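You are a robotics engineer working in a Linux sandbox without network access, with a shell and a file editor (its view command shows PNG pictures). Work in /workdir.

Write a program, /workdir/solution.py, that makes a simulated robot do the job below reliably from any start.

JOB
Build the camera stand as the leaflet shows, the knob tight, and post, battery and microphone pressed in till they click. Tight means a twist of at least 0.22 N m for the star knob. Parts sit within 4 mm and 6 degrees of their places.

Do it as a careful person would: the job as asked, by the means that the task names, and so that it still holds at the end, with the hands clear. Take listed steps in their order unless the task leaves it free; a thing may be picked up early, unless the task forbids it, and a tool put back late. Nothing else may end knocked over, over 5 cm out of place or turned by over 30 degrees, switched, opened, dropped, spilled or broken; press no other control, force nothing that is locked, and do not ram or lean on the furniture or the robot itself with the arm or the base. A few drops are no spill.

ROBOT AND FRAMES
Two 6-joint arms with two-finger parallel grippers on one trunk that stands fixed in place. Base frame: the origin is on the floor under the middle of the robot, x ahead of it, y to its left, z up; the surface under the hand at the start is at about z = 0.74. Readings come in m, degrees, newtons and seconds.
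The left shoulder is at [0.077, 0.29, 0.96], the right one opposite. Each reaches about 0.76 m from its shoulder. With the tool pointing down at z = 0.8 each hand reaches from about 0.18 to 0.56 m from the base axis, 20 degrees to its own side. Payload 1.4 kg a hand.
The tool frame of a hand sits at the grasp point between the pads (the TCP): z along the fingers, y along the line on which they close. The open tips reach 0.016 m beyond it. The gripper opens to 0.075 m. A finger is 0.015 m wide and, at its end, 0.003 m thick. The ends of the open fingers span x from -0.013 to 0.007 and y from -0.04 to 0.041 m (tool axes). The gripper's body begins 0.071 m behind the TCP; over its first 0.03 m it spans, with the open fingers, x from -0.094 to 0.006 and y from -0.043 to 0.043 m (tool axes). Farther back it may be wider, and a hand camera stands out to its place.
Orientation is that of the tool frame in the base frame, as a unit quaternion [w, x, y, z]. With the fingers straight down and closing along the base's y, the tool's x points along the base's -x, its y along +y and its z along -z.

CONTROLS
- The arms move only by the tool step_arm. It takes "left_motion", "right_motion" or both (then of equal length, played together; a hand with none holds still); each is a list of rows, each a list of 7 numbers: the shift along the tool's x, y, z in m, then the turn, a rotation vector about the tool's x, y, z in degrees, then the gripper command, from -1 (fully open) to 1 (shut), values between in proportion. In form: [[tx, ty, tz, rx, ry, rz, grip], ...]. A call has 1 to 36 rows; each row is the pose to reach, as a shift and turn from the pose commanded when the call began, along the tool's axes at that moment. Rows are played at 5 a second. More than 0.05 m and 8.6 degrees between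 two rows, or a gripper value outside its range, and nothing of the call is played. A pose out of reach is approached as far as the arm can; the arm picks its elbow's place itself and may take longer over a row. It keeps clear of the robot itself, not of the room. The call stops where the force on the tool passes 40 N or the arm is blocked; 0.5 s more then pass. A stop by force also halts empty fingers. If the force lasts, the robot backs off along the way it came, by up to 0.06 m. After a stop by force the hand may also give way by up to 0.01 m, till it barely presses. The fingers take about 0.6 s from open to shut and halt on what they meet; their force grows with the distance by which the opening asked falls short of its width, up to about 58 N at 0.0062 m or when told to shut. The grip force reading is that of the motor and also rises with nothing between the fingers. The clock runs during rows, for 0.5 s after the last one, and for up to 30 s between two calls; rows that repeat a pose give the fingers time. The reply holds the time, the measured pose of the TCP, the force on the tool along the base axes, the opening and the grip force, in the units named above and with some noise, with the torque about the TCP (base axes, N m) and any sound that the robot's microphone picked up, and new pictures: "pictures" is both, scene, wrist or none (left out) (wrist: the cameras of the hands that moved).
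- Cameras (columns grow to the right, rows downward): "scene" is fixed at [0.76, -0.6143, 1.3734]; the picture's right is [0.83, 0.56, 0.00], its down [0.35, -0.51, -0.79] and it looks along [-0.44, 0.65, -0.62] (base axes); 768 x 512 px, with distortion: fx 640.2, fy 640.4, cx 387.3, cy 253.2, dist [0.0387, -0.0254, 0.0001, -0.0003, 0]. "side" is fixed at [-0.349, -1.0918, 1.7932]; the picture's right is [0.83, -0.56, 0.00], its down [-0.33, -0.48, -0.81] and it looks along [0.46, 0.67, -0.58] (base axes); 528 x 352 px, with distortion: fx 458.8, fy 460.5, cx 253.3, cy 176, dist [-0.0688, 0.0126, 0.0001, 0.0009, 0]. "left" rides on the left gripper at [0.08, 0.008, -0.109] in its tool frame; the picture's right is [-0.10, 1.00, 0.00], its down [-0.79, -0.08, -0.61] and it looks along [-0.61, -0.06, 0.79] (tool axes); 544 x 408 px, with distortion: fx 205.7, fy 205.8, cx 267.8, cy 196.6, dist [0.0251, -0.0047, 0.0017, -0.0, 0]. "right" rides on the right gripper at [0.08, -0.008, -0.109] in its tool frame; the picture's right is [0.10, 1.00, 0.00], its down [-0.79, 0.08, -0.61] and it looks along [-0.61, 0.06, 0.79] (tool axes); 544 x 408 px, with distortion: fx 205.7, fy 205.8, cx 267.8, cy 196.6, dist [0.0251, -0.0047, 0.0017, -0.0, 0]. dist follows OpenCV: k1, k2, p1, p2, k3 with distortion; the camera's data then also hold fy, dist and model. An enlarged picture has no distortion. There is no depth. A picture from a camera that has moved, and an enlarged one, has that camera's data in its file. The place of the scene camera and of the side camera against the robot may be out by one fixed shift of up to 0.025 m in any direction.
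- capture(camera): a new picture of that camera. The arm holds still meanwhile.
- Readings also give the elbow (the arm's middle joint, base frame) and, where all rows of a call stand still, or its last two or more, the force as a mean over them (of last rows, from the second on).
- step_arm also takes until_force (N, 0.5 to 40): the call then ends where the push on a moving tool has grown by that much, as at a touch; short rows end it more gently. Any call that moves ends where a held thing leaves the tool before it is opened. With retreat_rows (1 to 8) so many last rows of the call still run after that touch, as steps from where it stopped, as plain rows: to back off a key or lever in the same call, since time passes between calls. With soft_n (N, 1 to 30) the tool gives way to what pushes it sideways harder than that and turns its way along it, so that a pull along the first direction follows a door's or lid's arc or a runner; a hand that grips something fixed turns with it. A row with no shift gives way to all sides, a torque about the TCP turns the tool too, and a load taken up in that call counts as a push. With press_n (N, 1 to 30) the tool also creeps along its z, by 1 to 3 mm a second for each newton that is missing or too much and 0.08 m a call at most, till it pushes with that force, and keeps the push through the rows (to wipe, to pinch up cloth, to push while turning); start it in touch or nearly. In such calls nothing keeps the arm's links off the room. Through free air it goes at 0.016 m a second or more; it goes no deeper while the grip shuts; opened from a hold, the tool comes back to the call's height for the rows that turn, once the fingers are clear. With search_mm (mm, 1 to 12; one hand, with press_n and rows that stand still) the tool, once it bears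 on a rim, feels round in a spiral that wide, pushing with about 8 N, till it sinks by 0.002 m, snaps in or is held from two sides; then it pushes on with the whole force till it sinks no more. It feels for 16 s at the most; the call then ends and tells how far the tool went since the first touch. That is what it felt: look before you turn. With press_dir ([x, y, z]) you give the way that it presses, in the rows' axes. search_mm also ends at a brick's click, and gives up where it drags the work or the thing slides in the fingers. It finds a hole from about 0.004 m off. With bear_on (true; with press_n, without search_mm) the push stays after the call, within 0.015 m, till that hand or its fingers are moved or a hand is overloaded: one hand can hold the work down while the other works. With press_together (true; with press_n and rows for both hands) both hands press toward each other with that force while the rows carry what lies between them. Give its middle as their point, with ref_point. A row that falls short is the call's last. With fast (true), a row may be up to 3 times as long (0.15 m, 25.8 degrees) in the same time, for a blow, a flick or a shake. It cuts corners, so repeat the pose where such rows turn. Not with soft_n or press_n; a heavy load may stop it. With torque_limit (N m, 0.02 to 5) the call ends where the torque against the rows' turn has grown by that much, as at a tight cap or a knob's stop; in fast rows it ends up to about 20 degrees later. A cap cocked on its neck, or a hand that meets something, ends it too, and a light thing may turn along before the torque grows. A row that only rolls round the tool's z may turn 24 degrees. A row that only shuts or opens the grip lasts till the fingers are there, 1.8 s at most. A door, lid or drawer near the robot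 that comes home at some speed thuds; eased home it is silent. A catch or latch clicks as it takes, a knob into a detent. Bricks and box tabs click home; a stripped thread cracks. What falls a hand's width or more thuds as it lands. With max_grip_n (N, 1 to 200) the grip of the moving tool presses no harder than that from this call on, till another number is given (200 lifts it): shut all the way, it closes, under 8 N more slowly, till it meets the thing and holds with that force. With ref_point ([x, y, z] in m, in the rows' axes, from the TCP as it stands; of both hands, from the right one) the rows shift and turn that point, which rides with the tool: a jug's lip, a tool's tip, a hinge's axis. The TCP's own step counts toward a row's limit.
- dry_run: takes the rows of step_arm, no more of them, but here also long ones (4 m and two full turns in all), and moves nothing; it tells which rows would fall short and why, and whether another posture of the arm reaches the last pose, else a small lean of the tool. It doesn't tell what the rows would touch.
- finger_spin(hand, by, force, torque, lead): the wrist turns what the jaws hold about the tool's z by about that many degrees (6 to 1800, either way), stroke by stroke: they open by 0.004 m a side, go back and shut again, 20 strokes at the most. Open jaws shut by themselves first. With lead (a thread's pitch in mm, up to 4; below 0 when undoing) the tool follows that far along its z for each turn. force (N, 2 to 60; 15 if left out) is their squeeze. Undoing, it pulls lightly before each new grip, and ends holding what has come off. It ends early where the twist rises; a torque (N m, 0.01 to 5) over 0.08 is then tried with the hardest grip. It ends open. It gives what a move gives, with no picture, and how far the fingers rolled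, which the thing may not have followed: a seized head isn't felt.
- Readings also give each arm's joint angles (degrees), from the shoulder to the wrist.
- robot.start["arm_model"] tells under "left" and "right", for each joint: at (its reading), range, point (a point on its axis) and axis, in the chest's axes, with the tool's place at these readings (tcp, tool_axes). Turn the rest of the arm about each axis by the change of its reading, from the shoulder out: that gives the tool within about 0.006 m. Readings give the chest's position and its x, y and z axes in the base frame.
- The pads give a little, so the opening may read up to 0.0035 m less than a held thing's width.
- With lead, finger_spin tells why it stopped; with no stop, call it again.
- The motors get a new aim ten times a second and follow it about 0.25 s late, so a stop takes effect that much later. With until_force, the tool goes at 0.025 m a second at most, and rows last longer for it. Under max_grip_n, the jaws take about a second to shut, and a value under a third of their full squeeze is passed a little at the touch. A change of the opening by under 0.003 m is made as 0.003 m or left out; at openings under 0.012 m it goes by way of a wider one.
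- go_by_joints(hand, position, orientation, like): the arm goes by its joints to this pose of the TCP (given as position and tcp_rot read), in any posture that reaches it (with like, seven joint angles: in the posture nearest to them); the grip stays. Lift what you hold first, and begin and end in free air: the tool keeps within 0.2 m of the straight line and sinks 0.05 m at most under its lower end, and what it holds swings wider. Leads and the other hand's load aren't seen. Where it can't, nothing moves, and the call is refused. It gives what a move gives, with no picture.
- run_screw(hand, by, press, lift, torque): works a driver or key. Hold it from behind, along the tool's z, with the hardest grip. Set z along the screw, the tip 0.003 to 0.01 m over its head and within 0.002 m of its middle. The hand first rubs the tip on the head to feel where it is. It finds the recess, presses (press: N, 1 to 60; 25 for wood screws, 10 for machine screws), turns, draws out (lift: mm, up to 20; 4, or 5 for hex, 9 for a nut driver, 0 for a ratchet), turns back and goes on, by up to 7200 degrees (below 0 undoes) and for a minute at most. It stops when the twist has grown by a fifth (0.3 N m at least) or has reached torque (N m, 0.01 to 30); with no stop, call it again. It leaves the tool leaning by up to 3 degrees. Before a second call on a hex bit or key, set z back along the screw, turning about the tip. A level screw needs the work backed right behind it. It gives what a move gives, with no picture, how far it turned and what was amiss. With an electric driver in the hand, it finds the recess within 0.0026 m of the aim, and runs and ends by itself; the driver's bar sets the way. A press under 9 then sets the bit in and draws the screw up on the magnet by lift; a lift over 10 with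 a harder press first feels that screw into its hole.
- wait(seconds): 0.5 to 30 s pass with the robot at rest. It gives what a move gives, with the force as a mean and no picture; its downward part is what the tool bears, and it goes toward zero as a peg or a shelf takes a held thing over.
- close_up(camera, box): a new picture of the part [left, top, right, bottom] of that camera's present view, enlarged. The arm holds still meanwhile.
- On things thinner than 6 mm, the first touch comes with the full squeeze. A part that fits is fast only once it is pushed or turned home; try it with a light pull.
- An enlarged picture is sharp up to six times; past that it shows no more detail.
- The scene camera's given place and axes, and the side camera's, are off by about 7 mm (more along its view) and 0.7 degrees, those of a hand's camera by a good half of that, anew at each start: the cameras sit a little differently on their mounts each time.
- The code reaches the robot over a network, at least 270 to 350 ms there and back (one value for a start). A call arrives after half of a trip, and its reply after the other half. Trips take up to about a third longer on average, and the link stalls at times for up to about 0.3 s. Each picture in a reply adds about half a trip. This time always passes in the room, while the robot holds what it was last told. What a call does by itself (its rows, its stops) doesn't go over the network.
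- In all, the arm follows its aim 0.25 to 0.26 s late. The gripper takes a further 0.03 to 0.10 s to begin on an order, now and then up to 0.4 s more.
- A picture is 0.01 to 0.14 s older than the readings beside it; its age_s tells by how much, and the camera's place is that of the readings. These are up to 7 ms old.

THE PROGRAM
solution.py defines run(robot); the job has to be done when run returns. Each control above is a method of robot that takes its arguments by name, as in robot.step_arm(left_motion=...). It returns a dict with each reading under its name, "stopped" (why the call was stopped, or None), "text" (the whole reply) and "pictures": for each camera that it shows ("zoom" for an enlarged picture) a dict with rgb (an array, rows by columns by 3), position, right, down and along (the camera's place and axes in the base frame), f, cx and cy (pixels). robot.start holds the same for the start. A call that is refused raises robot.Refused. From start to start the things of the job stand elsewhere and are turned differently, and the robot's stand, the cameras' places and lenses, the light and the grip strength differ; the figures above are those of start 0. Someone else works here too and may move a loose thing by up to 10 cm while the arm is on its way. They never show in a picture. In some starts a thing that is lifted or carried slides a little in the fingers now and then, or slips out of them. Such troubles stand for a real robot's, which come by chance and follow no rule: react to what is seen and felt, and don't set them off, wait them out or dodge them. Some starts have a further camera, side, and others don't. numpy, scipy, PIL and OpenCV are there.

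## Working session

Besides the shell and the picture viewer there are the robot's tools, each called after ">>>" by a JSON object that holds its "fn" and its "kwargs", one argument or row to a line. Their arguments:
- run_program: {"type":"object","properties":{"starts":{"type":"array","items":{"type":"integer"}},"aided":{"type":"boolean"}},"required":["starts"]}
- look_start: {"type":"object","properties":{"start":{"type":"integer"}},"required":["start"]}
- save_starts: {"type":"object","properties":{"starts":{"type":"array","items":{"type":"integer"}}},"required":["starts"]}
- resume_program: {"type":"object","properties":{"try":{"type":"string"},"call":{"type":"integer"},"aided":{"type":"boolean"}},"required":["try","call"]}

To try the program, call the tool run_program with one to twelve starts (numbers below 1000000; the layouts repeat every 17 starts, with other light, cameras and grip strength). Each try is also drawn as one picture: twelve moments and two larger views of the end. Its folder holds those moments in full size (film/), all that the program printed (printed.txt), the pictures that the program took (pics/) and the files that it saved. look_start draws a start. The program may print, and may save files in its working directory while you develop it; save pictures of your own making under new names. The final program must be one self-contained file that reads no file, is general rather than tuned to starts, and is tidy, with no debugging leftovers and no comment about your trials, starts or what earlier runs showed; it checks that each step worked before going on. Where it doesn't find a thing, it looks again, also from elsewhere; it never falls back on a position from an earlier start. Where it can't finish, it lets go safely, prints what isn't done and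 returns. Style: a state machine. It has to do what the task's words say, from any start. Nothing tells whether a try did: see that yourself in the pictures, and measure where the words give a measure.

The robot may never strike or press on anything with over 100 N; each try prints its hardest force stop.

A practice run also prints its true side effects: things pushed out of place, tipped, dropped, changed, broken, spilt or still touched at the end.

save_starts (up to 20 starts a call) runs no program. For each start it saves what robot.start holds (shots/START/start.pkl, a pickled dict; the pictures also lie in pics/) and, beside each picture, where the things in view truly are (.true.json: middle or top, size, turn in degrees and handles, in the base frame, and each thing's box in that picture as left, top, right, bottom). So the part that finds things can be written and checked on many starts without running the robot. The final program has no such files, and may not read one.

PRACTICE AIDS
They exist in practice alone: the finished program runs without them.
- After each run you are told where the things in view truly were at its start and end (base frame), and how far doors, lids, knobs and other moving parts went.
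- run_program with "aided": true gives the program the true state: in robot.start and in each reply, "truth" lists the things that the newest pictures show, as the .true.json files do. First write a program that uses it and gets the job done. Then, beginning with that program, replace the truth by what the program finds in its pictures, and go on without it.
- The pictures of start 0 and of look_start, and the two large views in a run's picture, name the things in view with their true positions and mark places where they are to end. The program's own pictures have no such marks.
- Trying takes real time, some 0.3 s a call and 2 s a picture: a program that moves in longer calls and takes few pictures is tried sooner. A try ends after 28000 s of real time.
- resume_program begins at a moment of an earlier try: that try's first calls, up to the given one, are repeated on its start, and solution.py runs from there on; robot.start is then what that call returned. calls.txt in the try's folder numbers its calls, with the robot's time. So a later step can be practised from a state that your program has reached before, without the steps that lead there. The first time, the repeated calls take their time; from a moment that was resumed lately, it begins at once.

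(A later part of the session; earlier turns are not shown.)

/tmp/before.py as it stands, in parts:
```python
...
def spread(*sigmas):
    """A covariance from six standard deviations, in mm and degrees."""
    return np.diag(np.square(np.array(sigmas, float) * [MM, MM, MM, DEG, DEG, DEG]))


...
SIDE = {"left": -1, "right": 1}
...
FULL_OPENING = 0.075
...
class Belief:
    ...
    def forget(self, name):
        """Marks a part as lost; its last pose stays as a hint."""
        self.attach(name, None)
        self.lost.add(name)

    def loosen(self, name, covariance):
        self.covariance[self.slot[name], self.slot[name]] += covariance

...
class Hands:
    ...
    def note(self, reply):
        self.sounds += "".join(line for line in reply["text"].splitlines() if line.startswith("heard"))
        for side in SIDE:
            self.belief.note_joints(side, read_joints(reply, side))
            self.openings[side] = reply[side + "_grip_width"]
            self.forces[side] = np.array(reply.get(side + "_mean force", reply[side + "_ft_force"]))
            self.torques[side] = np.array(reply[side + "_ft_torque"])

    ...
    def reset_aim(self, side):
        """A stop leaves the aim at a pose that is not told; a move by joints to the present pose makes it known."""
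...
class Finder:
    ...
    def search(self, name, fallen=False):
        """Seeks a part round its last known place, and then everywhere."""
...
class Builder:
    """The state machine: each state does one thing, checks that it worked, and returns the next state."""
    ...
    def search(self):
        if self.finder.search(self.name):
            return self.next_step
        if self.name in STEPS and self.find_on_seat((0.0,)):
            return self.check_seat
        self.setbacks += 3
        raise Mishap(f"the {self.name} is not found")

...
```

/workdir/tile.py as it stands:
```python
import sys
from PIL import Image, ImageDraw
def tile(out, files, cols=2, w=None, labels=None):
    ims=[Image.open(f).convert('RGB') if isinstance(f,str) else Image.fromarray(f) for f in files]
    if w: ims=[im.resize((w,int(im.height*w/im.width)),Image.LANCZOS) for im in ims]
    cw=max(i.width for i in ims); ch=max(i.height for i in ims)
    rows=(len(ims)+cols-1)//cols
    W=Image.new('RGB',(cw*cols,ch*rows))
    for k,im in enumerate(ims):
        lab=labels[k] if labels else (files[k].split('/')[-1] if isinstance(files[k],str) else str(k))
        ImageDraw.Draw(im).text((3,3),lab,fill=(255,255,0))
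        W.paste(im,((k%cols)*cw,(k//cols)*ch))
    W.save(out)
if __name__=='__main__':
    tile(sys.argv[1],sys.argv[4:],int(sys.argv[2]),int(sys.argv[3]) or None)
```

View /workdir/runs/030_start115/film.png

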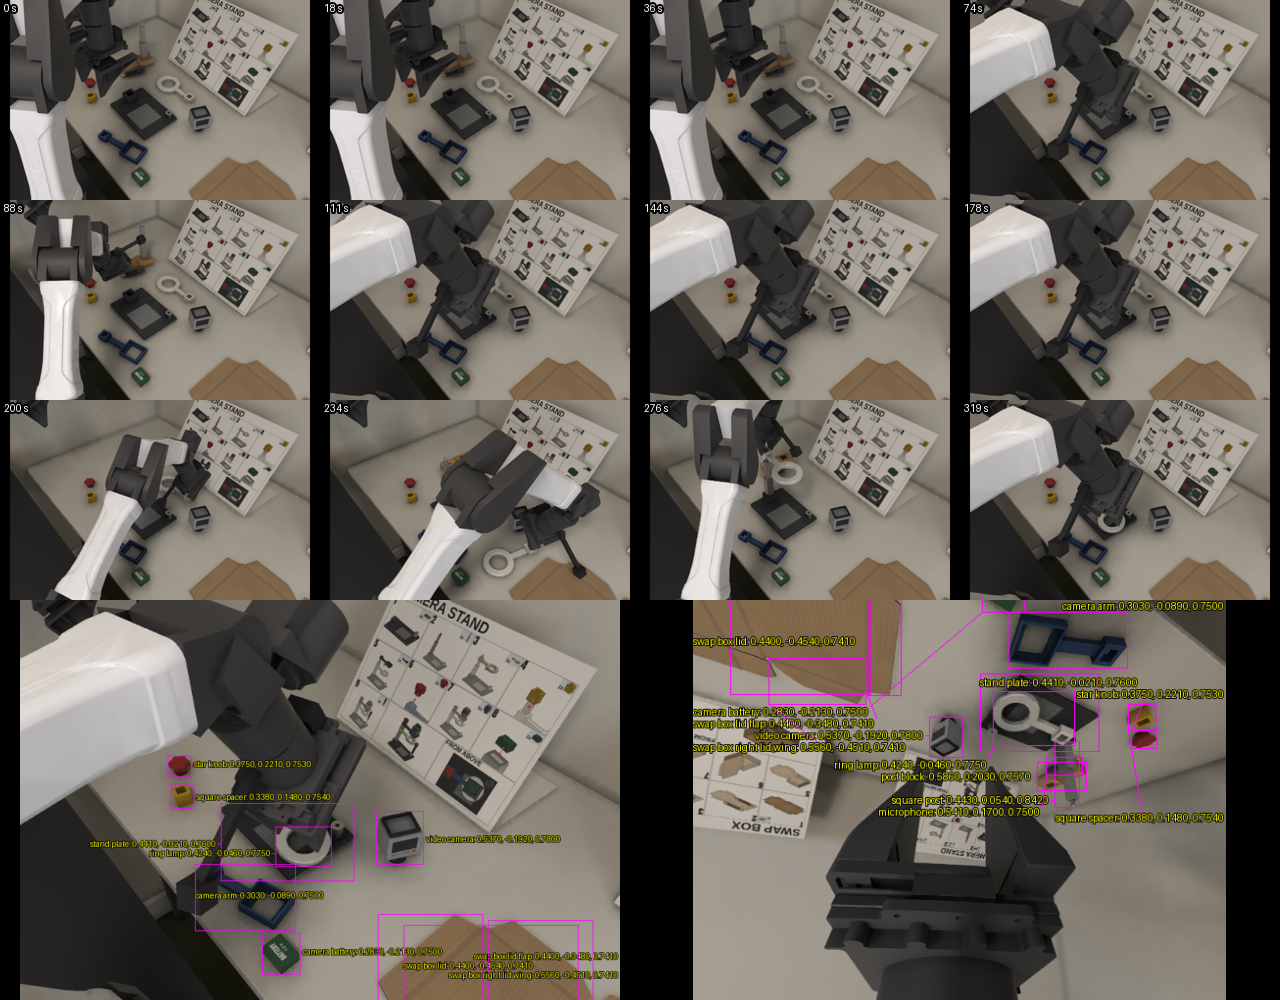

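View /workdir/runs/030_start117/film.png

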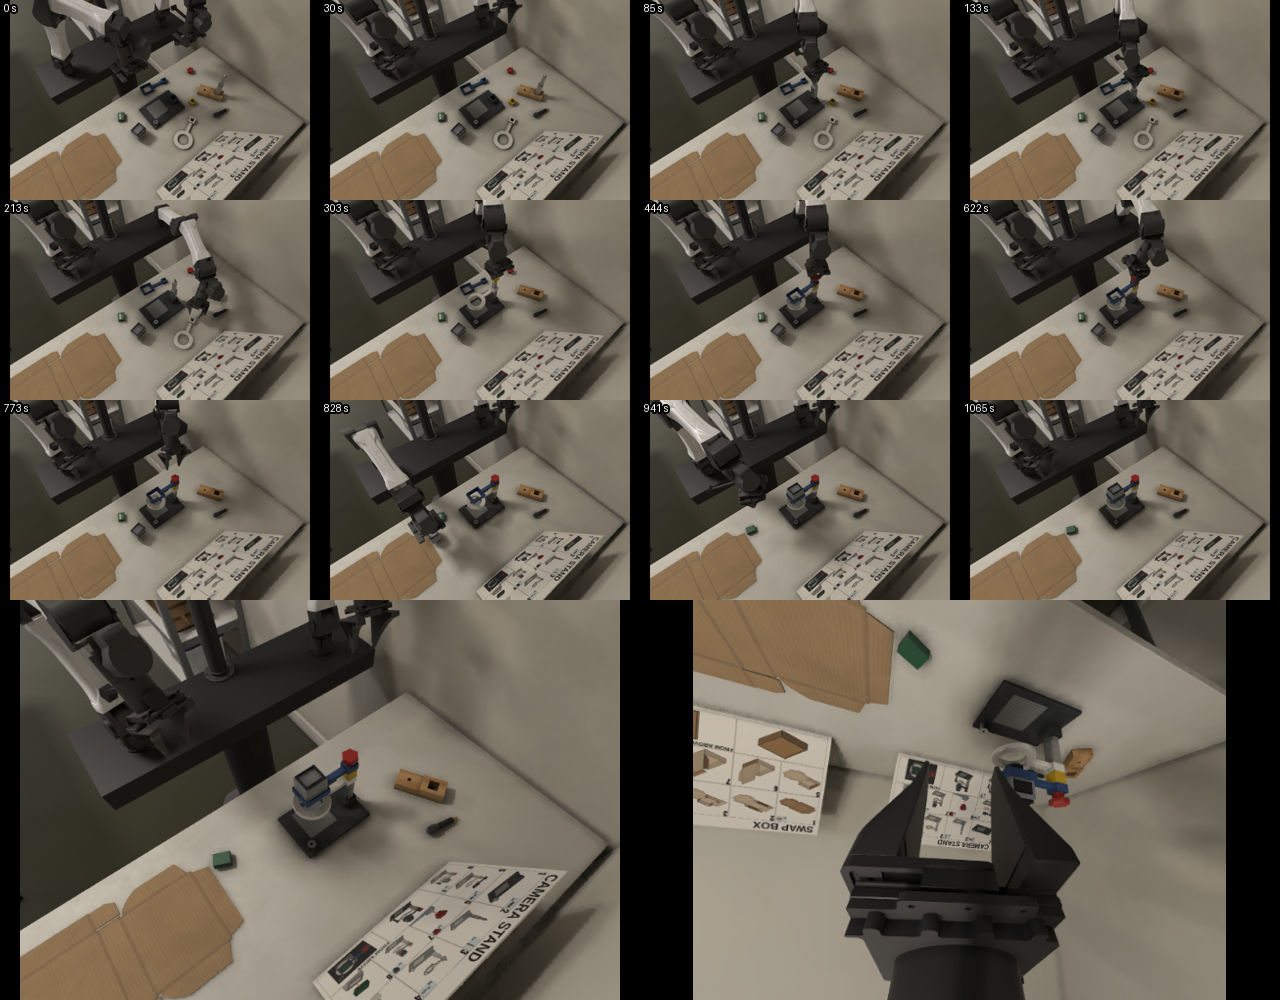

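```bash
cd /workdir; tail -n 75 runs/030_start117/calls.txt | cut -c1-60 | paste - - - ; cd dev; python3 build.py dev True False; cat src/_dev.py | head -120
```

```text
395 916.4 s close_up	396 918.2 s step_arm	397 920.4 s step_arm
398 920.7 s close_up	399 921.4 s close_up	400 924.6 s step_arm
401 926.0 s wait	402 927.1 s go_by_joints	403 928.5 s wait
404 930.0 s step_arm	405 932.3 s step_arm	406 932.7 s capture
407 935.7 s close_up	408 940.2 s close_up	409 940.7 s close_up
410 941.4 s capture	411 942.4 s close_up	412 943.1 s close_up
413 948.8 s step_arm	414 952.4 s step_arm	415 952.8 s capture
416 953.3 s close_up	417 953.9 s close_up	418 956.2 s step_arm
419 956.5 s close_up	420 961.5 s step_arm	421 961.9 s close_up
422 963.6 s step_arm	423 965.6 s step_arm	424 966.0 s close_up
425 966.7 s close_up	426 972.0 s wait	427 972.3 s close_up
428 972.9 s close_up	429 979.0 s wait	430 979.3 s close_up
431 979.9 s close_up	432 985.2 s wait	433 985.6 s close_up
434 986.2 s close_up	435 992.8 s wait	436 993.2 s close_up
437 993.8 s close_up	438 997.8 s wait	439 998.2 s close_up
440 998.8 s close_up	441 1004.1 s wait	442 1004.4 s close_up
443 1005.0 s close_up	444 1009.4 s wait	445 1009.8 s close_up
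446 1010.4 s close_up	447 1017.1 s wait	448 1017.5 s close_up
449 1018.1 s close_up	450 1022.7 s wait	451 1023.1 s close_up
452 1023.7 s close_up	453 1029.7 s wait	454 1030.0 s close_up
455 1030.6 s close_up	456 1035.7 s wait	457 1036.0 s close_up
458 1036.7 s close_up	459 1042.1 s wait	460 1042.5 s close_up
461 1043.0 s close_up	462 1047.9 s wait	463 1048.3 s close_up
464 1048.8 s close_up	465 1055.4 s step_arm	466 1056.7 s step_arm
467 1058.2 s step_arm	468 1060.4 s step_arm	469 1064.8 s step_arm
3026 lines
import os
TRACE={'file':None,'n':0,'pics':False,'t':0}
def trace(*a):
    import numpy as np
    np.set_printoptions(precision=2,suppress=True,linewidth=200)
    if TRACE['file']: print('%.0f'%TRACE['t'],*a,file=TRACE['file'],flush=True)
def trace_fit(sight,view,name,match,fit,expected,good,slack):
    if not TRACE['file']: return
    if not hasattr(view,'id'): TRACE['n']+=1;view.id=TRACE['n'];view.im=np.ascontiguousarray((255*(view.rgb/255.)**0.7).astype(np.uint8));view.k=0
    if fit is None: trace('  fit',view.id,view.camera,name,'none');return
    c=PARTS[name].shape.middle;E=sight.belief.where(view.frame)[:3,:3]
    d=E@(apply(fit.pose,c)-apply(expected,c));r=E@rotvec(fit.pose@inv(expected))
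    trace('  fit',view.id,view.camera,name,'OK ' if good else 'BAD','s%.2f n%d seen%.2f sur%.1f tint%.2f c%.2f'%(fit.score,fit.count,fit.share_seen,fit.surprise,match.tint_share(fit.pose),match.shows_accent(fit.pose)),(d*1e3).round(1),(r/DEG).round(1),'' if slack is None else 'slack' if not isinstance(slack,str) else slack)
    if TRACE['pics']:
        for p in match.samples(fit.pose,400)[1]: cv2.circle(view.im,tuple(np.round(p*16).astype(int)),12,(0,255,0) if good else (255,0,0),-1,cv2.LINE_AA,4)
        view.k+=1;cv2.putText(view.im,f'{view.id} {view.camera} {name} {fit.score:.2f}',(4,14*view.k),0,.45,(255,255,0),1,cv2.LINE_AA)
        os.makedirs('ov',exist_ok=True);cv2.imwrite(f'ov/{view.id:03d}.jpg',view.im[:,:,::-1])
MOVES=[]
def trace_move(hands,side,before,n,reply):
    q=hands.belief.joints[side];aim=hands.aims[side]
    MOVES.append((TRACE['t'],side,before,q,aim,n,hands.masses[side],hands.leans[side].copy(),TRACE.get('state'),None,reply['stopped']))
    extra=[l for l in reply['text'].split('\n') if not l.startswith(('left_','right_','chest','time_s','stops so far','hardest')) and 'joints allow' not in l and l.strip()]
    if TRACE.get('moves') or extra: trace('    mv',side[0],n,(hands.belief.where(side)[:3,3]*1e3).round(1),'lead',np.degrees(aim-q),'F',hands.forces[side].round(1),'w%.1f'%(hands.openings[side]*1e3),*extra)
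TRUE={'plate':('stand plate',(0,0,20)),'post':('square post',(0,0,90)),'block':('post block',(0,0,17)),'spacer':('square spacer',(0,0,14)),'lamp':('ring lamp',(70,0,10)),'arm':('camera arm',(64,0,10)),'camera':('video camera',(0,0,40)),'battery':('camera battery',(0,0,10.3)),'knob':('star knob',(0,0,13)),'microphone':('microphone',(0,0,49))}
def trace_truth(belief):
    trace('belief',*[f'{n} {(apply(belief.where(n),np.array(TRUE[n][1])*MM)*1e3).round().tolist()} {yaw_of(belief.where(n))/DEG:.0f}' if n in belief else n+' MISSING' for n in PARTS])
import pickle
class Counter:
    def __init__(s,robot): s.r=robot;s.n=0;s.start=robot.start;s.Refused=robot.Refused
    def __getattr__(s,k):
        f=getattr(s.r,k)
        def g(**kw):
            s.n+=1;return f(**kw)
        return g
class Pk(pickle.Pickler):
    def persistent_id(s,o):
        if isinstance(o,type) and o.__module__==Counter.__module__: return o.__name__
        if isinstance(o,Counter): return 'ROBOT'
class Un(pickle.Unpickler):
    def persistent_load(s,k): return TRACE['robot'] if k=='ROBOT' else globals()[k]
def trace_state(b,state):
    TRACE['state']=state.__name__;trace('==',state.__name__,b.name,'call',b.robot.n)
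    if state.__name__ in ('choose','align','tighten','press','turn','recover','search','carry','finish'):
        g,l=b.planner.grasps,b.sight.lenses;b.planner.grasps={}
        import copy
        b.sight.lenses={}
        for k,v in l.items():
            v=b.sight.lenses[k]=copy.copy(v);v.rgb=v.images=v.colours=None
        os.makedirs('st',exist_ok=True)
        with open(f'st/{b.robot.n}.pkl','wb') as f: Pk(f).dump((b,state.__name__,TRACE['n'],b.robot.n))
        b.planner.grasps,b.sight.lenses=g,l
def dev_run(robot,pics=True,moves=False,resume=None,state=None):
    import time,traceback,resource
    TRACE.update(file=open('log.txt','w'),pics=pics,moves=moves,robot=Counter(robot));t=time.time()
    try:
        if resume:
            b,name,TRACE['n'],TRACE['robot'].n=Un(open(resume,'rb')).load();fix_old(b);TRACE['resume']=getattr(b,state or name);b.run()
        else: real_run(TRACE['robot'])
    except Exception: trace(traceback.format_exc());print('EXCEPTION',traceback.format_exc()[-300:])
    trace('cpu %.0f real %.0f rss %.0f'%(time.process_time(),time.time()-t,resource.getrusage(0).ru_maxrss/1e3));pickle.dump(MOVES,open('moves.pkl','wb'))
def why_ends(rm,op,load=None):
    if not TRACE['file']: return
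    TRACE['why']=1;o=[f'k={rm.last_route[1]}']
    for T,a,t in rm.last_route[0]:
        rm.gaps(rm.joints(T),op,load);k=sorted(rm.why,key=rm.why.get)[:2];o.append(f'{(T[:3,3]*1e3).round()} '+' '.join(f'{x} {rm.why[x]*1e3:.0f}' for x in k))
    TRACE['why']=0;return ' '.join(o)
def fix_old(b):
    if not hasattr(b.planner,'failed'): b.planner.failed=[]
    if not hasattr(b,'hitches'): b.hitches=0
```

>>> {"fn": "run_program", "kwargs": {
  "starts": [115,117]
}}

```text
start 115: the program ran to its end; ended at 1032 s after 453 calls; force stops 0; side effects: none; picture: runs/031_start115/film.png
truly, at the start (base frame, m): stand plate middle [0.441, -0.021, 0.76], turned -91.0 degrees; ring lamp middle [0.607, -0.011, 0.75], turned 91.0 degrees; square spacer middle [0.338, 0.148, 0.754], turned 166.0 degrees; camera arm middle [0.303, -0.089, 0.75], turned -72.0 degrees; video camera middle [0.537, -0.192, 0.78], turned -25.0 degrees; square post middle [0.619, 0.199, 0.838], turned -98.0 degrees; star knob middle [0.375, 0.221, 0.753], turned -31.0 degrees; camera battery middle [0.283, -0.213, 0.75], turned 90.0 degrees; microphone middle [0.541, 0.17, 0.75], turned 97.0 degrees; post block middle [0.587, 0.203, 0.757], turned -98.0 degrees; swap box lid flap middle [0.44, -0.348, 0.741], turned to 0.0 degrees (shut 90.0, open 0.0)
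truly, at the end (base frame, m): stand plate middle [0.441, -0.021, 0.76], turned -91.0 degrees; ring lamp middle [0.441, -0.016, 0.862], turned -91.0 degrees; square spacer middle [0.443, 0.054, 0.886], turned 179.0 degrees; camera arm middle [0.441, -0.009, 0.91], turned -92.0 degrees; video camera middle [0.44, -0.056, 0.922], turned -92.0 degrees; square post middle [0.443, 0.054, 0.842], turned -91.0 degrees; star knob middle [0.443, 0.054, 0.933], turned -158.0 degrees; camera battery middle [0.44, -0.056, 0.966], turned 88.0 degrees; microphone middle [0.49, -0.099, 0.802], turned -84.0 degrees; swap box lid flap middle [0.44, -0.348, 0.741], turned to 0.0 degrees (shut 90.0, open 0.0); swap box left lid wing middle [0.324, -0.451, 0.741], turned to 0.0 degrees (shut 90.0, open 0.0); swap box lid middle [0.44, -0.454, 0.741], turned to 0.0 degrees (shut 90.0, open 0.0); post block middle [0.586, 0.204, 0.757], turned -98.0 degrees; swap box right lid wing middle [0.556, -0.451, 0.741], turned to 0.0 degrees (shut 90.0, open 0.0)
truly, parts that move: swap box lid flap turns from 90 (shut) to 0 (open) degrees: 0 at the start, 0 to 0 on the way, 0 at the end; swap box left lid wing turns from 90 (shut) to 0 (open) degrees: 0 at the start, 0 to 0 on the way, 0 at the end; swap box lid turns from 90 (shut) to 0 (open) degrees: 0 at the start, 0 to 0 on the way, 0 at the end; swap box left back ear turns from 90 (shut) to 0 (open) degrees: 0 at the start, 0 to 0 on the way, 0 at the end; swap box right lid wing turns from 90 (shut) to 0 (open) degrees: 0 at the start, 0 to 0 on the way, 0 at the end; swap box right back ear turns from 90 (shut) to 0 (open) degrees: 0 at the start, 0 to 0 on the way, 0 at the end

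start 117: the program ran to its end; ended at 1039 s after 463 calls; force stops 0; side effects: none; picture: runs/031_start117/film.png
truly, at the start (base frame, m): stand plate middle [0.48, -0.025, 0.76], turned -90.0 degrees; ring lamp middle [0.658, -0.015, 0.75], turned -65.0 degrees; square spacer middle [0.553, 0.122, 0.754], turned 7.0 degrees; camera arm middle [0.339, 0.032, 0.75], turned -99.0 degrees; video camera middle [0.525, -0.199, 0.78], turned 101.0 degrees; square post middle [0.601, 0.253, 0.838], turned -60.0 degrees; star knob middle [0.39, 0.26, 0.753], turned 93.0 degrees; camera battery middle [0.393, -0.218, 0.75], turned 152.0 degrees; microphone middle [0.688, 0.197, 0.75], turned 16.0 degrees; post block middle [0.572, 0.237, 0.757], turned -60.0 degrees; swap box lid flap middle [0.49, -0.348, 0.741], turned to 0.0 degrees (shut 90.0, open 0.0); swap box left lid wing middle [0.374, -0.451, 0.741], turned to 0.0 degrees (shut 90.0, open 0.0); swap box lid middle [0.49, -0.454, 0.741], turned to 0.0 degrees (shut 90.0, open 0.0)
truly, at the end (base frame, m): stand plate middle [0.48, -0.025, 0.76], turned -90.0 degrees; ring lamp middle [0.48, -0.02, 0.862], turned -90.0 degrees; square spacer middle [0.48, 0.05, 0.886], turned 90.0 degrees; camera arm middle [0.48, -0.013, 0.91], turned -90.0 degrees; video camera middle [0.48, -0.06, 0.922], turned -90.0 degrees; square post middle [0.48, 0.05, 0.842], turned -90.0 degrees; star knob middle [0.48, 0.05, 0.933], turned -39.0 degrees; camera battery middle [0.48, -0.06, 0.966], turned 90.0 degrees; microphone middle [0.53, -0.103, 0.802], turned -116.0 degrees; swap box left lid wing middle [0.374, -0.451, 0.741], turned to 0.0 degrees (shut 90.0, open 0.0); swap box lid flap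 middle [0.49, -0.348, 0.741], turned to 0.0 degrees (shut 90.0, open 0.0); post block middle [0.572, 0.237, 0.757], turned -60.0 degrees; swap box lid middle [0.49, -0.454, 0.741], turned to 0.0 degrees (shut 90.0, open 0.0); swap box left back ear middle [0.364, -0.566, 0.741], turned to 0.0 degrees (shut 90.0, open 0.0)
truly, parts that move: swap box lid flap turns from 90 (shut) to 0 (open) degrees: 0 at the start, 0 to 0 on the way, 0 at the end; swap box left lid wing turns from 90 (shut) to 0 (open) degrees: 0 at the start, 0 to 0 on the way, 0 at the end; swap box lid turns from 90 (shut) to 0 (open) degrees: 0 at the start, 0 to 0 on the way, 0 at the end; swap box left back ear turns from 90 (shut) to 0 (open) degrees: 0 at the start, 0 to 0 on the way, 0 at the end; swap box right lid wing turns from 90 (shut) to 0 (open) degrees: 0 at the start, 0 to 0 on the way, 0 at the end; swap box back wall turns from 90 (shut) to 0 (open) degrees: -0 at the start, -0 to -0 on the way, -0 at the end; swap box right back ear turns from 90 (shut) to 0 (open) degrees: 0 at the start, 0 to 0 on the way, 0 at the end
```

```bash
cd /workdir; cat > solution.py <<'E'
def run(robot):
    print(robot.start["text"])
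E
python3 tile.py view/v.png 3 420 runs/030_start115/pics/12[5-8]*.png runs/030_start115/pics/13[01]*.png; ls runs/030_start115/pics | tail -22 | tr '\n' ' '; ls runs/030_start117/pics | grep -E "^(39|40|41|42)" | grep png| tr '\n' ' '; grep -n -E "^[0-9]+ (==|!!)" runs/031_start115/log.txt | sed -n 1,40p | cut -c1-100 | paste - - - 
```

```text
141_zoom.json 141_zoom.png 144_zoom.json 144_zoom.png 147_zoom.json 147_zoom.png 148_zoom.json 148_zoom.png 151_right.json 151_right.png 152_zoom.json 152_zoom.png 153_zoom.json 153_zoom.png 154_zoom.json 154_zoom.png 156_zoom.json 156_zoom.png 157_zoom.json 157_zoom.png 158_zoom.json 158_zoom.png 390_zoom.png 391_zoom.png 397_zoom.png 398_zoom.png 399_scene.png 402_right.png 403_zoom.png 404_zoom.png 406_zoom.png 408_zoom.png 411_zoom.png 412_zoom.png 414_right.png 415_zoom.png 416_zoom.png 418_zoom.png 419_zoom.png 421_zoom.png 422_zoom.png 1:0 == survey None call 0	104:37 == next_step None call 30	106:37 == look_ahead post call 31
114:37 == choose microphone call 31	120:73 == approach microphone call 32	129:88 == grasp microphone call 41
131:92 == carry microphone call 43	138:102 == set_down microphone call 47	143:115 == next_step microphone call 55
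146:115 == look_ahead post call 56	147:115 == choose post call 56	150:115 == approach post call 56
158:135 == grasp post call 65	160:140 == carry post call 67	168:146 == align post call 71
192:165 == insert post call 83	195:179 == lower post call 85	197:184 == press post call 86
201:194 == release post call 88	206:199 == check_seat post call 93	209:199 == next_step post call 93
212:199 == look_ahead lamp call 94	213:199 == choose lamp call 94	217:207 == approach lamp call 95
226:223 == grasp lamp call 104	228:227 == carry lamp call 106	235:238 == set_down lamp call 110
240:251 == next_step lamp call 118	243:251 == look_ahead lamp call 119	244:251 == choose lamp call 119
247:251 == approach lamp call 119	256:270 == grasp lamp call 128	258:275 == carry lamp call 130
266:284 == align lamp call 134	279:292 == insert lamp call 141	282:309 == lower lamp call 143
284:315 == release lamp call 144	289:321 == check_seat lamp call 149	292:321 == next_step lamp call 149
297:321 == look_ahead spacer call 152		
```

>>> {"fn": "resume_program", "kwargs": {
  "try": "030_start115",
  "call": 133
}}

```text
start 115: the program ran to its end; ended at 290 s after 0 calls; force stops 0; side effects: rig lamp is still touched; picture: runs/032_start115/film.png
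truly, at the start (base frame, m): stand plate middle [0.441, -0.021, 0.76], turned -91.0 degrees; ring lamp middle [0.607, -0.011, 0.75], turned 91.0 degrees; square spacer middle [0.338, 0.148, 0.754], turned 166.0 degrees; camera arm middle [0.303, -0.089, 0.75], turned -72.0 degrees; video camera middle [0.537, -0.192, 0.78], turned -25.0 degrees; square post middle [0.619, 0.199, 0.838], turned -98.0 degrees; star knob middle [0.375, 0.221, 0.753], turned -31.0 degrees; camera battery middle [0.283, -0.213, 0.75], turned 90.0 degrees; microphone middle [0.541, 0.17, 0.75], turned 97.0 degrees; post block middle [0.587, 0.203, 0.757], turned -98.0 degrees; swap box lid flap middle [0.44, -0.348, 0.741], turned to 0.0 degrees (shut 90.0, open 0.0)
truly, at the end (base frame, m): stand plate middle [0.441, -0.021, 0.76], turned -91.0 degrees; ring lamp middle [0.44, -0.012, 0.942], turned -91.0 degrees; square spacer middle [0.338, 0.148, 0.754], turned 166.0 degrees; camera arm middle [0.303, -0.089, 0.75], turned -72.0 degrees; video camera middle [0.537, -0.192, 0.78], turned -25.0 degrees; square post middle [0.443, 0.054, 0.842], turned -91.0 degrees; star knob middle [0.375, 0.221, 0.753], turned -31.0 degrees; camera battery middle [0.283, -0.213, 0.75], turned 90.0 degrees; microphone middle [0.541, 0.17, 0.75], turned 97.0 degrees; post block middle [0.586, 0.203, 0.757], turned -98.0 degrees; stand leaflet middle [0.801, -0.06, 0.873], turned -94.0 degrees
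truly, parts that move: swap box lid flap turns from 90 (shut) to 0 (open) degrees: 0 at the start, 0 to 0 on the way, 0 at the end; swap box left lid wing turns from 90 (shut) to 0 (open) degrees: 0 at the start, 0 to 0 on the way, 0 at the end; swap box lid turns from 90 (shut) to 0 (open) degrees: 0 at the start, 0 to 0 on the way, 0 at the end; swap box left back ear turns from 90 (shut) to 0 (open) degrees: 0 at the start, 0 to 0 on the way, 0 at the end; swap box right lid wing turns from 90 (shut) to 0 (open) degrees: 0 at the start, 0 to 0 on the way, 0 at the end; swap box back wall turns from 90 (shut) to 0 (open) degrees: -0 at the start, -0 to -0 on the way, -0 at the end; swap box right back ear turns from 90 (shut) to 0 (open) degrees: 0 at the start, 0 to 0 on the way, 0 at the end
time_s: 289.3
left_position: [0.2891, 0.2509, 1.0317]
left_tcp_rot: [0.258, 0.127, 0.957, -0.033]
left_ft_force: [-0.4, -0.6, 0.7]
left_mean force: [-0.1, -0.04, -0.15]
left_ft_torque: [0.03, -0.02, 0.01]
left_grip_width: 0.0306
left_grasp_force: 0.0
left_joint angles: [11.4, -25.2, 0.0, 114.6, 60.6, 88.2, -3.2]
left_elbow: [-0.0311, 0.3179, 1.1991]
right_position: [0.4392, 0.0546, 0.9633]
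right_tcp_rot: [0.166, -0.664, 0.709, 0.168]
right_ft_force: [1.0, 0.2, 0.3]
right_mean force: [1.17, 0.83, 0.04]
right_ft_torque: [0.09, 0.01, 0.01]
right_grip_width: 0.0295
right_grasp_force: 59.9
right_joint angles: [39.9, 54.3, 0.0, 29.2, 77.7, 69.9, -43.0]
right_elbow: [0.2399, -0.15, 1.114]
chest position: [-0.0, 0.0001, 0.9599]
chest axes: [[1.0, 0.0, 0.0], [0.0, 1.0, 0.0], [0.0, 0.0, 1.0]]
```

```bash
cd /workdir; grep -n -E "^[0-9]+ (==|!!)" runs/031_start117/log.txt | grep -A14 "check_seat camera" | cut -c1-100; python3 tile.py view/v.png 4 320 runs/030_start117/pics/{399_scene,402_right,403_zoom,404_zoom,406_zoom,408_zoom,411_zoom,412_zoom,414_right,415_zoom,416_zoom,418_zoom}.png; ls runs/030_start117/pics | grep png | sed -n '250,400p' | tr '\n' ' '; grep -n "dev$" dev/src/j_job.py | head -30 | cut -c1-170
```

```text
563:825 == check_seat camera call 363
566:825 == next_step camera call 363
569:825 == look_ahead battery call 364
570:825 == choose battery call 364
577:825 == approach battery call 366
585:845 == grasp battery call 375
587:850 == carry battery call 377
595:858 == align battery call 381
606:864 == insert battery call 386
617:878 == press battery call 391
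620:885 == release battery call 392
628:890 == check_seat battery call 397
631:890 == next_step battery call 397
634:890 == look_ahead microphone call 398
635:890 == choose microphone call 398
27:        state = TRACE.get("resume") or state  #dev
29:            trace_state(self, state)  #dev
33:                trace("!! MISHAP", trouble)  #dev
86:        trace("misplaced", miss[:3] * 1e3, miss[3:] / DEG, "sigma", np.sqrt(np.diag(self.belief.doubt(part.host, name)[1]))[:3] * 1e3, held, below)  #dev
111:        trace_truth(self.belief)  #dev
194:            trace("pick miss", miss[:3] * 1e3, miss[3:] / DEG)  #dev
204:        trace("grasped", hands.openings[side], plan.width)  #dev
274:        trace("sunk", self.misplacement()[:3] * 1e3, hands.forces[side])  #dev
277:            trace("wiggled", self.misplacement()[:3] * 1e3, hands.forces[side])  #dev
289:        trace("home", self.misplacement()[:3] * 1e3, hands.forces[side])  #dev
293:            trace("home", self.misplacement()[:3] * 1e3, hands.forces[side])  #dev
314:                trace("push", force, self.misplacement()[:3] * 1e3, self.misplacement()[3:] / DEG, self.hands.sounds)  #dev
331:        trace("seated", name, miss[:3] * 1e3, miss[3:] / DEG)  #dev
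332:        trace_truth(belief)  #dev
352:        trace("stroke", self.side, len(self.stroke), np.degrees(np.arccos(-self.stroke[0][2, 2])))  #dev
383:        trace("knob", self.strokes, untwist(inv(PARTS["knob"].seat) @ self.belief.value["knob"])[:3] * 1e3, "plate", self.belief.where("plate")[:2, 3] * 1e3, round(ya
424:            trace("turned", round(angle / DEG), round(self.screwed / DEG), hands.torques[side], hands.forces[side])  #dev
445:        trace("knob height", height * 1e3)  #dev
523:                trace("not on its seat", name)  #dev
531:        trace("DONE")  #dev
```

View /workdir/view/v.png

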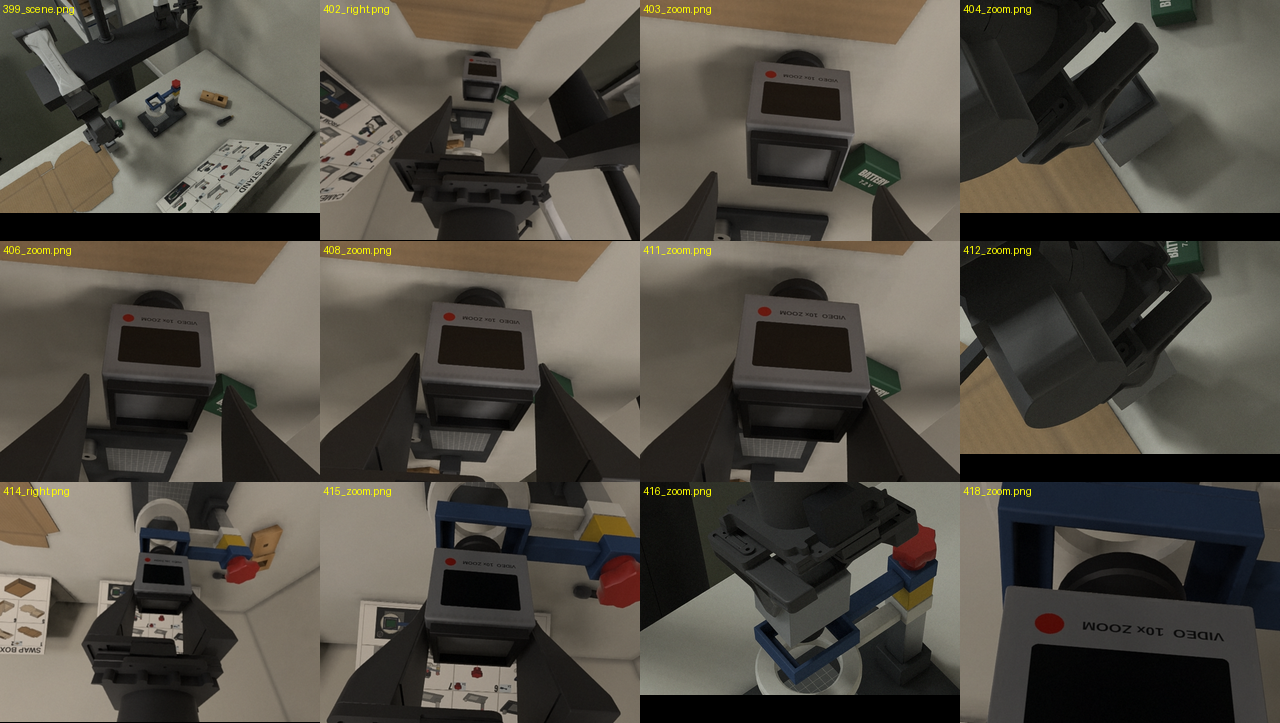

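```bash
cd /workdir; ls runs/030_start117/pics | grep png | sed -n '190,400p' | tr '\n' ' '; ls runs/031_start117/st | sort -n | tail -12 | tr '\n' ' '; ls dev; cat dev/ed.py
```

```text
458_scene.png 459_zoom.png 460_zoom.png 463_right.png 464_zoom.png 465_zoom.png 467_zoom.png 469_zoom.png 472_zoom.png 473_zoom.png 475_zoom.png 476_zoom.png 478_zoom.png 479_zoom.png 481_zoom.png 482_zoom.png 485_zoom.png 486_zoom.png 488_zoom.png 489_zoom.png 491_zoom.png 492_zoom.png 494_zoom.png 495_zoom.png 497_zoom.png 498_zoom.png 500_zoom.png 501_zoom.png 503_zoom.png 504_zoom.png 506_zoom.png 507_zoom.png 509_zoom.png 510_zoom.png 513_zoom.png 514_zoom.png 341.pkl 364.pkl 377.pkl 381.pkl 391.pkl 398.pkl 412.pkl 425.pkl 439.pkl 444.pkl 453.pkl 459.pkl __pycache__
b1.py
b2.py
base.py
build.py
c1.py
cal.pkl
carries.pkl
dims.py
ed.py
f1.py
f2.py
f3.py
f4.py
f5.py
final_030.py
fr.pkl
g1.py
harness.py
ins.py
k1.py
k2.py
k3.py
k4.py
k5.py
k6.py
kin.py
lg.sh
lint.py
m1.py
mics.txt
o1.txt
o2.txt
o_c.txt
o_k.txt
ov
p1.py
p2.py
p3.py
p4.py
par.sh
pk.py
probs.pkl
r1.py
r2.py
s1.py
s2.py
s3.py
s4.py
show.py
src
src_bak1
src_bak2
src_bak3
src_bak4
src_bak5
src_bak6
src_bak7
src_bak8
t1.py
t2.py
t3.py
t4.py
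t5.py
t6.py
t7.py
u1.py
u2.py
u3.py
u4.py
u5.py
u6.py
u7.py
u8.py
v1.py
w1.py
w2.py
w3.py
w4.py
w5.py
x1.py
x2.py
x3.py
x4.py
x5.py
x6.py
def sub(f,*pairs):
    p='/workdir/dev/src/'+f;s=open(p).read()
    for a,b in zip(pairs[::2],pairs[1::2]):
        assert s.count(a)==1,(f,s.count(a),a[:80]);s=s.replace(a,b)
    open(p,'w').write(s)
def between(f,a,b,new):
    p='/workdir/dev/src/'+f;s=open(p).read();assert s.count(a)==1,(f,s.count(a),a);i=s.index(a);j=s.index(b,i) if b else len(s)
    open(p,'w').write(s[:i]+new+s[j:])
```

```bash
cd /workdir; python3 tile.py view/v.png 4 320 runs/030_start117/pics/{458_scene,459_zoom,460_zoom,463_right,465_zoom,469_zoom,472_zoom,473_zoom}.png
cat > dev/x_117.py <<'E'


def exp_resume(b):
    """Takes up the state of another try at the same start."""
    h, belief = b.hands, b.belief
    h.note(b.robot.start)
    for side in SIDE:
        h.grips[side] = float(np.clip(1 - 2 * h.openings[side] / FULL_OPENING, -1, 1))
        h.masses[side] = h.widths[side] = 0.0
        h.reset_aim(side)
    belief.loosen("plate", spread(3, 3, 0, 0, 0, 2))
    belief.forget("battery")
    b.side = "right"
    b.finder.search("battery", True)
    return b.next_step
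Builder.exp_resume = exp_resume
E
cd dev; python3 build.py dev True False 031_start117:364 exp_resume +x_117.py
```

```text
3042 lines
```

View /workdir/view/v.png

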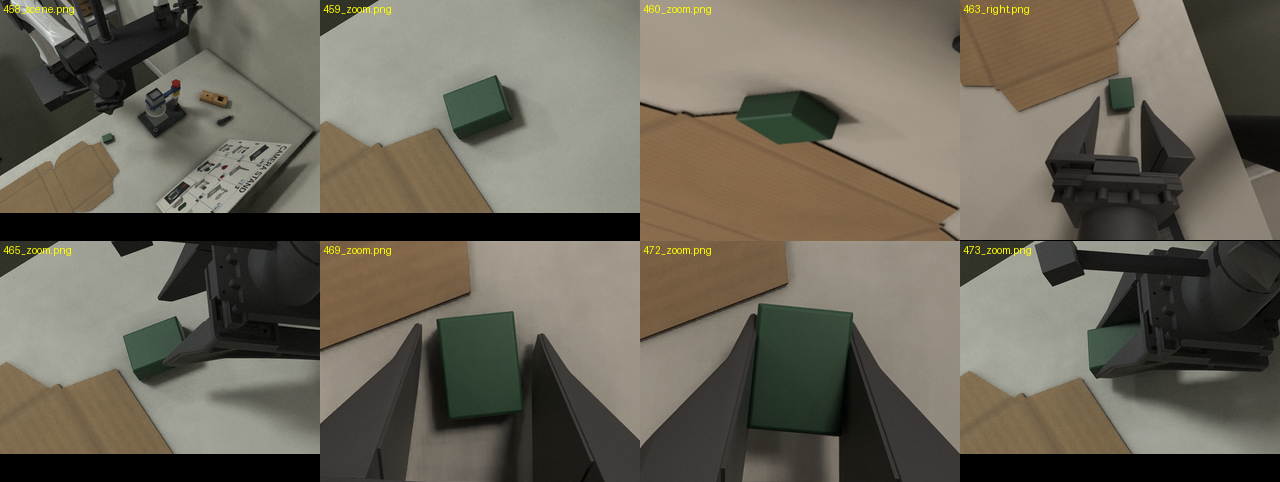

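>>> {"fn": "resume_program", "kwargs": {
  "try": "030_start117",
  "call": 405
}}

```text
start 117: the program ran to its end; ended at 1282 s after 170 calls; force stops 0; side effects: none; picture: runs/033_start117/film.png
truly, at the start (base frame, m): stand plate middle [0.48, -0.025, 0.76], turned -90.0 degrees; ring lamp middle [0.658, -0.015, 0.75], turned -65.0 degrees; square spacer middle [0.553, 0.122, 0.754], turned 7.0 degrees; camera arm middle [0.339, 0.032, 0.75], turned -99.0 degrees; video camera middle [0.525, -0.199, 0.78], turned 101.0 degrees; square post middle [0.601, 0.253, 0.838], turned -60.0 degrees; star knob middle [0.39, 0.26, 0.753], turned 93.0 degrees; camera battery middle [0.393, -0.218, 0.75], turned 152.0 degrees; microphone middle [0.688, 0.197, 0.75], turned 16.0 degrees; post block middle [0.572, 0.237, 0.757], turned -60.0 degrees; swap box lid flap middle [0.49, -0.348, 0.741], turned to 0.0 degrees (shut 90.0, open 0.0); swap box left lid wing middle [0.374, -0.451, 0.741], turned to 0.0 degrees (shut 90.0, open 0.0); swap box lid middle [0.49, -0.454, 0.741], turned to 0.0 degrees (shut 90.0, open 0.0)
truly, at the end (base frame, m): stand plate middle [0.48, -0.025, 0.76], turned -90.0 degrees; ring lamp middle [0.48, -0.02, 0.862], turned -90.0 degrees; square spacer middle [0.48, 0.05, 0.886], turned 90.0 degrees; camera arm middle [0.48, -0.013, 0.91], turned -91.0 degrees; video camera middle [0.479, -0.059, 0.922], turned -90.0 degrees; square post middle [0.48, 0.05, 0.842], turned -90.0 degrees; star knob middle [0.48, 0.05, 0.933], turned -38.0 degrees; camera battery middle [0.479, -0.059, 0.966], turned 90.0 degrees; microphone middle [0.53, -0.103, 0.802], turned -144.0 degrees; swap box left lid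 wing middle [0.374, -0.451, 0.741], turned to 0.0 degrees (shut 90.0, open 0.0); swap box lid flap middle [0.49, -0.348, 0.741], turned to 0.0 degrees (shut 90.0, open 0.0); post block middle [0.572, 0.237, 0.757], turned -60.0 degrees; swap box lid middle [0.49, -0.454, 0.741], turned to 0.0 degrees (shut 90.0, open 0.0); swap box left back ear middle [0.364, -0.566, 0.741], turned to 0.0 degrees (shut 90.0, open 0.0)
truly, parts that move: swap box lid flap turns from 90 (shut) to 0 (open) degrees: 0 at the start, 0 to 0 on the way, 0 at the end; swap box left lid wing turns from 90 (shut) to 0 (open) degrees: 0 at the start, 0 to 0 on the way, 0 at the end; swap box lid turns from 90 (shut) to 0 (open) degrees: 0 at the start, 0 to 0 on the way, 0 at the end; swap box left back ear turns from 90 (shut) to 0 (open) degrees: 0 at the start, 0 to 0 on the way, 0 at the end; swap box right lid wing turns from 90 (shut) to 0 (open) degrees: 0 at the start, 0 to 0 on the way, 0 at the end; swap box back wall turns from 90 (shut) to 0 (open) degrees: -0 at the start, -0 to -0 on the way, -0 at the end; swap box right back ear turns from 90 (shut) to 0 (open) degrees: 0 at the start, 0 to 0 on the way, 0 at the end
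```

```bash
cd /workdir; grep -v -E "fit |mv " runs/033_start117/log.txt | cut -c1-210 | head -70; ls runs/033_start117/st | sort -n | tr '\n' ' '; cat dev/pk.py; sed -n 1,25p dev/x6.py
```

```text
0 == exp_resume battery call 364
937 guesses scene battery 0.0 [(0.69, [414.0, -293.0]), (0.32, [436.0, -295.0]), (0.31, [414.0, -289.0]), (0.17, [392.0, -287.0])]
937 guesses scene battery 0.012 [(0.15, [456.0, -99.0]), (0.15, [438.0, -113.0]), (0.14, [454.0, -99.0]), (0.13, [495.0, -110.0])]
937 verdicts battery 0.86 [None, True] up [-0.   -0.04  1.  ]
937 == next_step battery call 372
937 == look_ahead battery call 373
937 == choose battery call 373
937 mark battery 1 0.07 -0.87 scene 0.87
937 mark battery -1 0.03 1.34 left 0.47
937   carry True k=11 [ 415. -293.  774.] lamp 3 table 14 [395. 187. 774.] table 14 plate 45
937 plan battery 0 False ('right', 8.96, 0.032, [-1.0, -0.0, 0.0], 'skew', -10, 'tilt', 38, [0.39, 0.19])
937 == approach battery call 375
951 route right 1.0 60 1 False 
964 pick miss [ 1.05 -1.31 -0.35] [ 0.16 -0.08 -0.07]
964 == grasp battery call 384
966 grasped 0.0313 0.032
968 == carry battery call 386
968   carry True k=11 [ 416. -295.  775.] lamp 5 table 17 [396. 189. 773.] table 13 plate 43
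968 plan battery 0 False ('right', 7.47, 0.032, [-2.0, 0.0, 3.0], 'skew', 0, 'tilt', 37, [0.39, 0.19])
968 route right 1.0 60 None True k=0 [ 416. -295.  775.] lamp 5 table 17 [399. 193. 779.] table 15 plate 41
968 route right 0.7 100 4 True 
986 == set_down battery call 391
998 == next_step battery call 399
998 == look_ahead battery call 400
998 == choose battery call 400
998   carry True k=4 [406. 209. 785.] table 14 block 31 [474. -50. 996.] camera 9 knob 32
998 plan battery 0 False ('left', 3.36, 0.032, [9.0, 0.0, 25.0], 'skew', 0, 'tilt', 38, None)
998 route right 1.0 60 2 False 
1006 == approach battery call 401
1007 route left 1.0 60 1 False 
1021 pick miss [-0.11 -1.75  1.54] [-0.07 -0.3  -0.04]
1021 == grasp battery call 410
1024 grasped 0.0309 0.032
1026 == carry battery call 412
1026   carry True k=4 [406. 208. 783.] table 14 block 29 [474. -51. 995.] camera 9 knob 30
1026 plan battery 0 False ('left', 2.35, 0.032, [8.0, 0.0, 24.0], 'skew', 0, 'tilt', 38, None)
1026 route left 1.0 60 2 True 
1041 == align battery call 417
1041 misplaced [-0.99 -0.53 14.67] [-0.32  0.02 -0.1 ] sigma [0.12 0.1  0.09] [True, True] [True, True]
1047 misplaced [ 0.26  0.89 13.11] [ 0.1  -0.15 -0.08] sigma [0.11 0.09 0.07] [True, True] [True, True]
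1047 == insert battery call 422
1053 sunk [0.02 0.33 5.62] [ 1.5  0.2 -0.4]
1061 wiggled [-1.62 -0.76  1.6 ] [ 1.9 -1.   1.5]
1061 == press battery call 424
1066 push 19 [-2.83  0.3   0.07] [-0.52  1.07  0.39] heard: snap
1066 == release battery call 425
1071   shifted camera plate
1071 == check_seat battery call 430
1071 seated battery [-0.16  0.41  1.48] [0.35 0.68 1.25]
1071 belief plate [476.0, -23.0, 760.0] -89 block [566.0, 239.0, 757.0] -60 post [475.0, 52.0, 842.0] -90 lamp [475.0, -18.0, 862.0] -90 spacer [475.0, 51.0, 886.0] -90 arm [475.0, -12.0, 910.0] -90 knob [475.0
1071 == next_step battery call 430
1071 == look_ahead microphone call 431
1071 == choose microphone call 431
1071   carry True k=7 [678. 202. 775.] table 14 block 30 [394. 179. 775.] table 14 lamp 46
1071 plan microphone 0 False ('left', 10.23, 0.016, [10.0, 6.0, 49.0], 'skew', 0, 'tilt', 30, [0.4, 0.23])
1071 == approach microphone call 431
1077 route left 1.0 60 2 False 
1090   shifted microphone microphone
1090 pick miss [ 1.9  -2.99 -3.05] [-0.31 -0.62  1.21]
1095 pick miss [ 0.18  2.02 -0.59] [-0.11  0.09 -0.14]
1095 == grasp microphone call 442
1097 grasped 0.0147 0.016
1099 == carry microphone call 444
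1099   carry True k=7 [683. 200. 776.] table 15 slope 27 [394. 179. 776.] table 14 lamp 45
1099 plan microphone 0 False ('left', 7.41, 0.016, [11.0, 6.0, 49.0], 'skew', 0, 'tilt', 30, [0.4, 0.23])
1099 route left 1.0 60 3 True 
1108 == set_down microphone call 448
1120 == next_step microphone call 456
1120 == look_ahead microphone call 457
1120 == choose microphone call 457
373.pkl 386.pkl 400.pkl 412.pkl 417.pkl 424.pkl 431.pkl 444.pkl 457.pkl 473.pkl 489.pkl 494.pkl 497.pkl 510.pkl 515.pkl 524.pkl 530.pkl from base import *
class R: pass
cands={'old':((0.29,.25,1.03),15,30),'a':((0.25,.30,1.08),20,30),'b':((0.22,.36,1.05),25,25),'c':((0.26,.22,1.15),15,35),'d':((0.24,.30,1.00),20,15),'e':((0.22,.40,0.98),30,20),'f':((0.2,.28,1.10),20,20),'g':((0.30,.28,1.20),20,45)}
area=np.array([(x,y,z) for x in np.arange(.24,.68,.04) for y in np.arange(-.32,.36,.04) for z in (.76,)]+[(x,y,z) for x in np.arange(.37,.5,.04) for y in np.arange(-.24,.16,.04) for z in (.86,.93)])
res={k:[] for k in cands}
for s in range(0,51):
    st,tr=shot(s);rb=R();rb.start=st
    if s<17: print(s,np.round(st['pictures']['scene']['position'],2),'side' in st['pictures'],end='; ')
    b=Belief()
    for h in SIDE: b.add_arm(h,joints_for(h,PARKED[h]))
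    S=Sight(rb,b,{h:.075 for h in SIDE})
    for k,(p,hd,t) in cands.items():
        for h,sg in SIDE.items(): b.joints[h]=joints_for(h,downward((p[0],-p[1]*sg,p[2]),hd*DEG*sg,t*DEG))
        P=apply(inv(b.where('scene')),area);v=S.lenses['scene'];ins=v.inside(v.project(P))
        res[k].append((Match(v,None,S.blockers('scene')).unblocked(P)).sum()/ins.sum())
print()
for k,(p,hd,t) in cands.items(): q=joints_for('right',downward((p[0],-p[1],p[2]),hd*DEG,t*DEG));print(k,np.degrees(q).round(),round(np.degrees(joint_room(q))),np.percentile(res[k],[0,10,50]))
print(np.percentile(np.max(list(res.values()),0),[0,10,50]))

DROPPED=set();_move=Hands.move
def move(self,side,path,pace=1.0,**k):
    name=next((n for n in PARTS if n in self.belief and self.belief.parent[n]==side),None)
    if TRACE.get('state')=='carry' and name and name not in DROPPED and name in DROP and not k:
        DROPPED.add(name);rows=timed(side,[self.belief.joints[side]]+list(path),pace)
        dice=np.random.default_rng(int(TRACE['t']*10));n=max(1,int(len(rows)*dice.uniform(0.1,1)))
        _move(self,side,list(rows[:n]),pace);w=self.widths[side]
        trace('DROP',name,(apply(self.belief.where(name),PARTS[name].shape.centre)*1e3).round())
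        self.set_opening(side,w+0.012);self.set_opening(side,0);self.widths[side]=w
        raise Mishap('the part slipped out')
    _move(self,side,path,pace,**k)
Hands.move=move
DROP=STEPS
```

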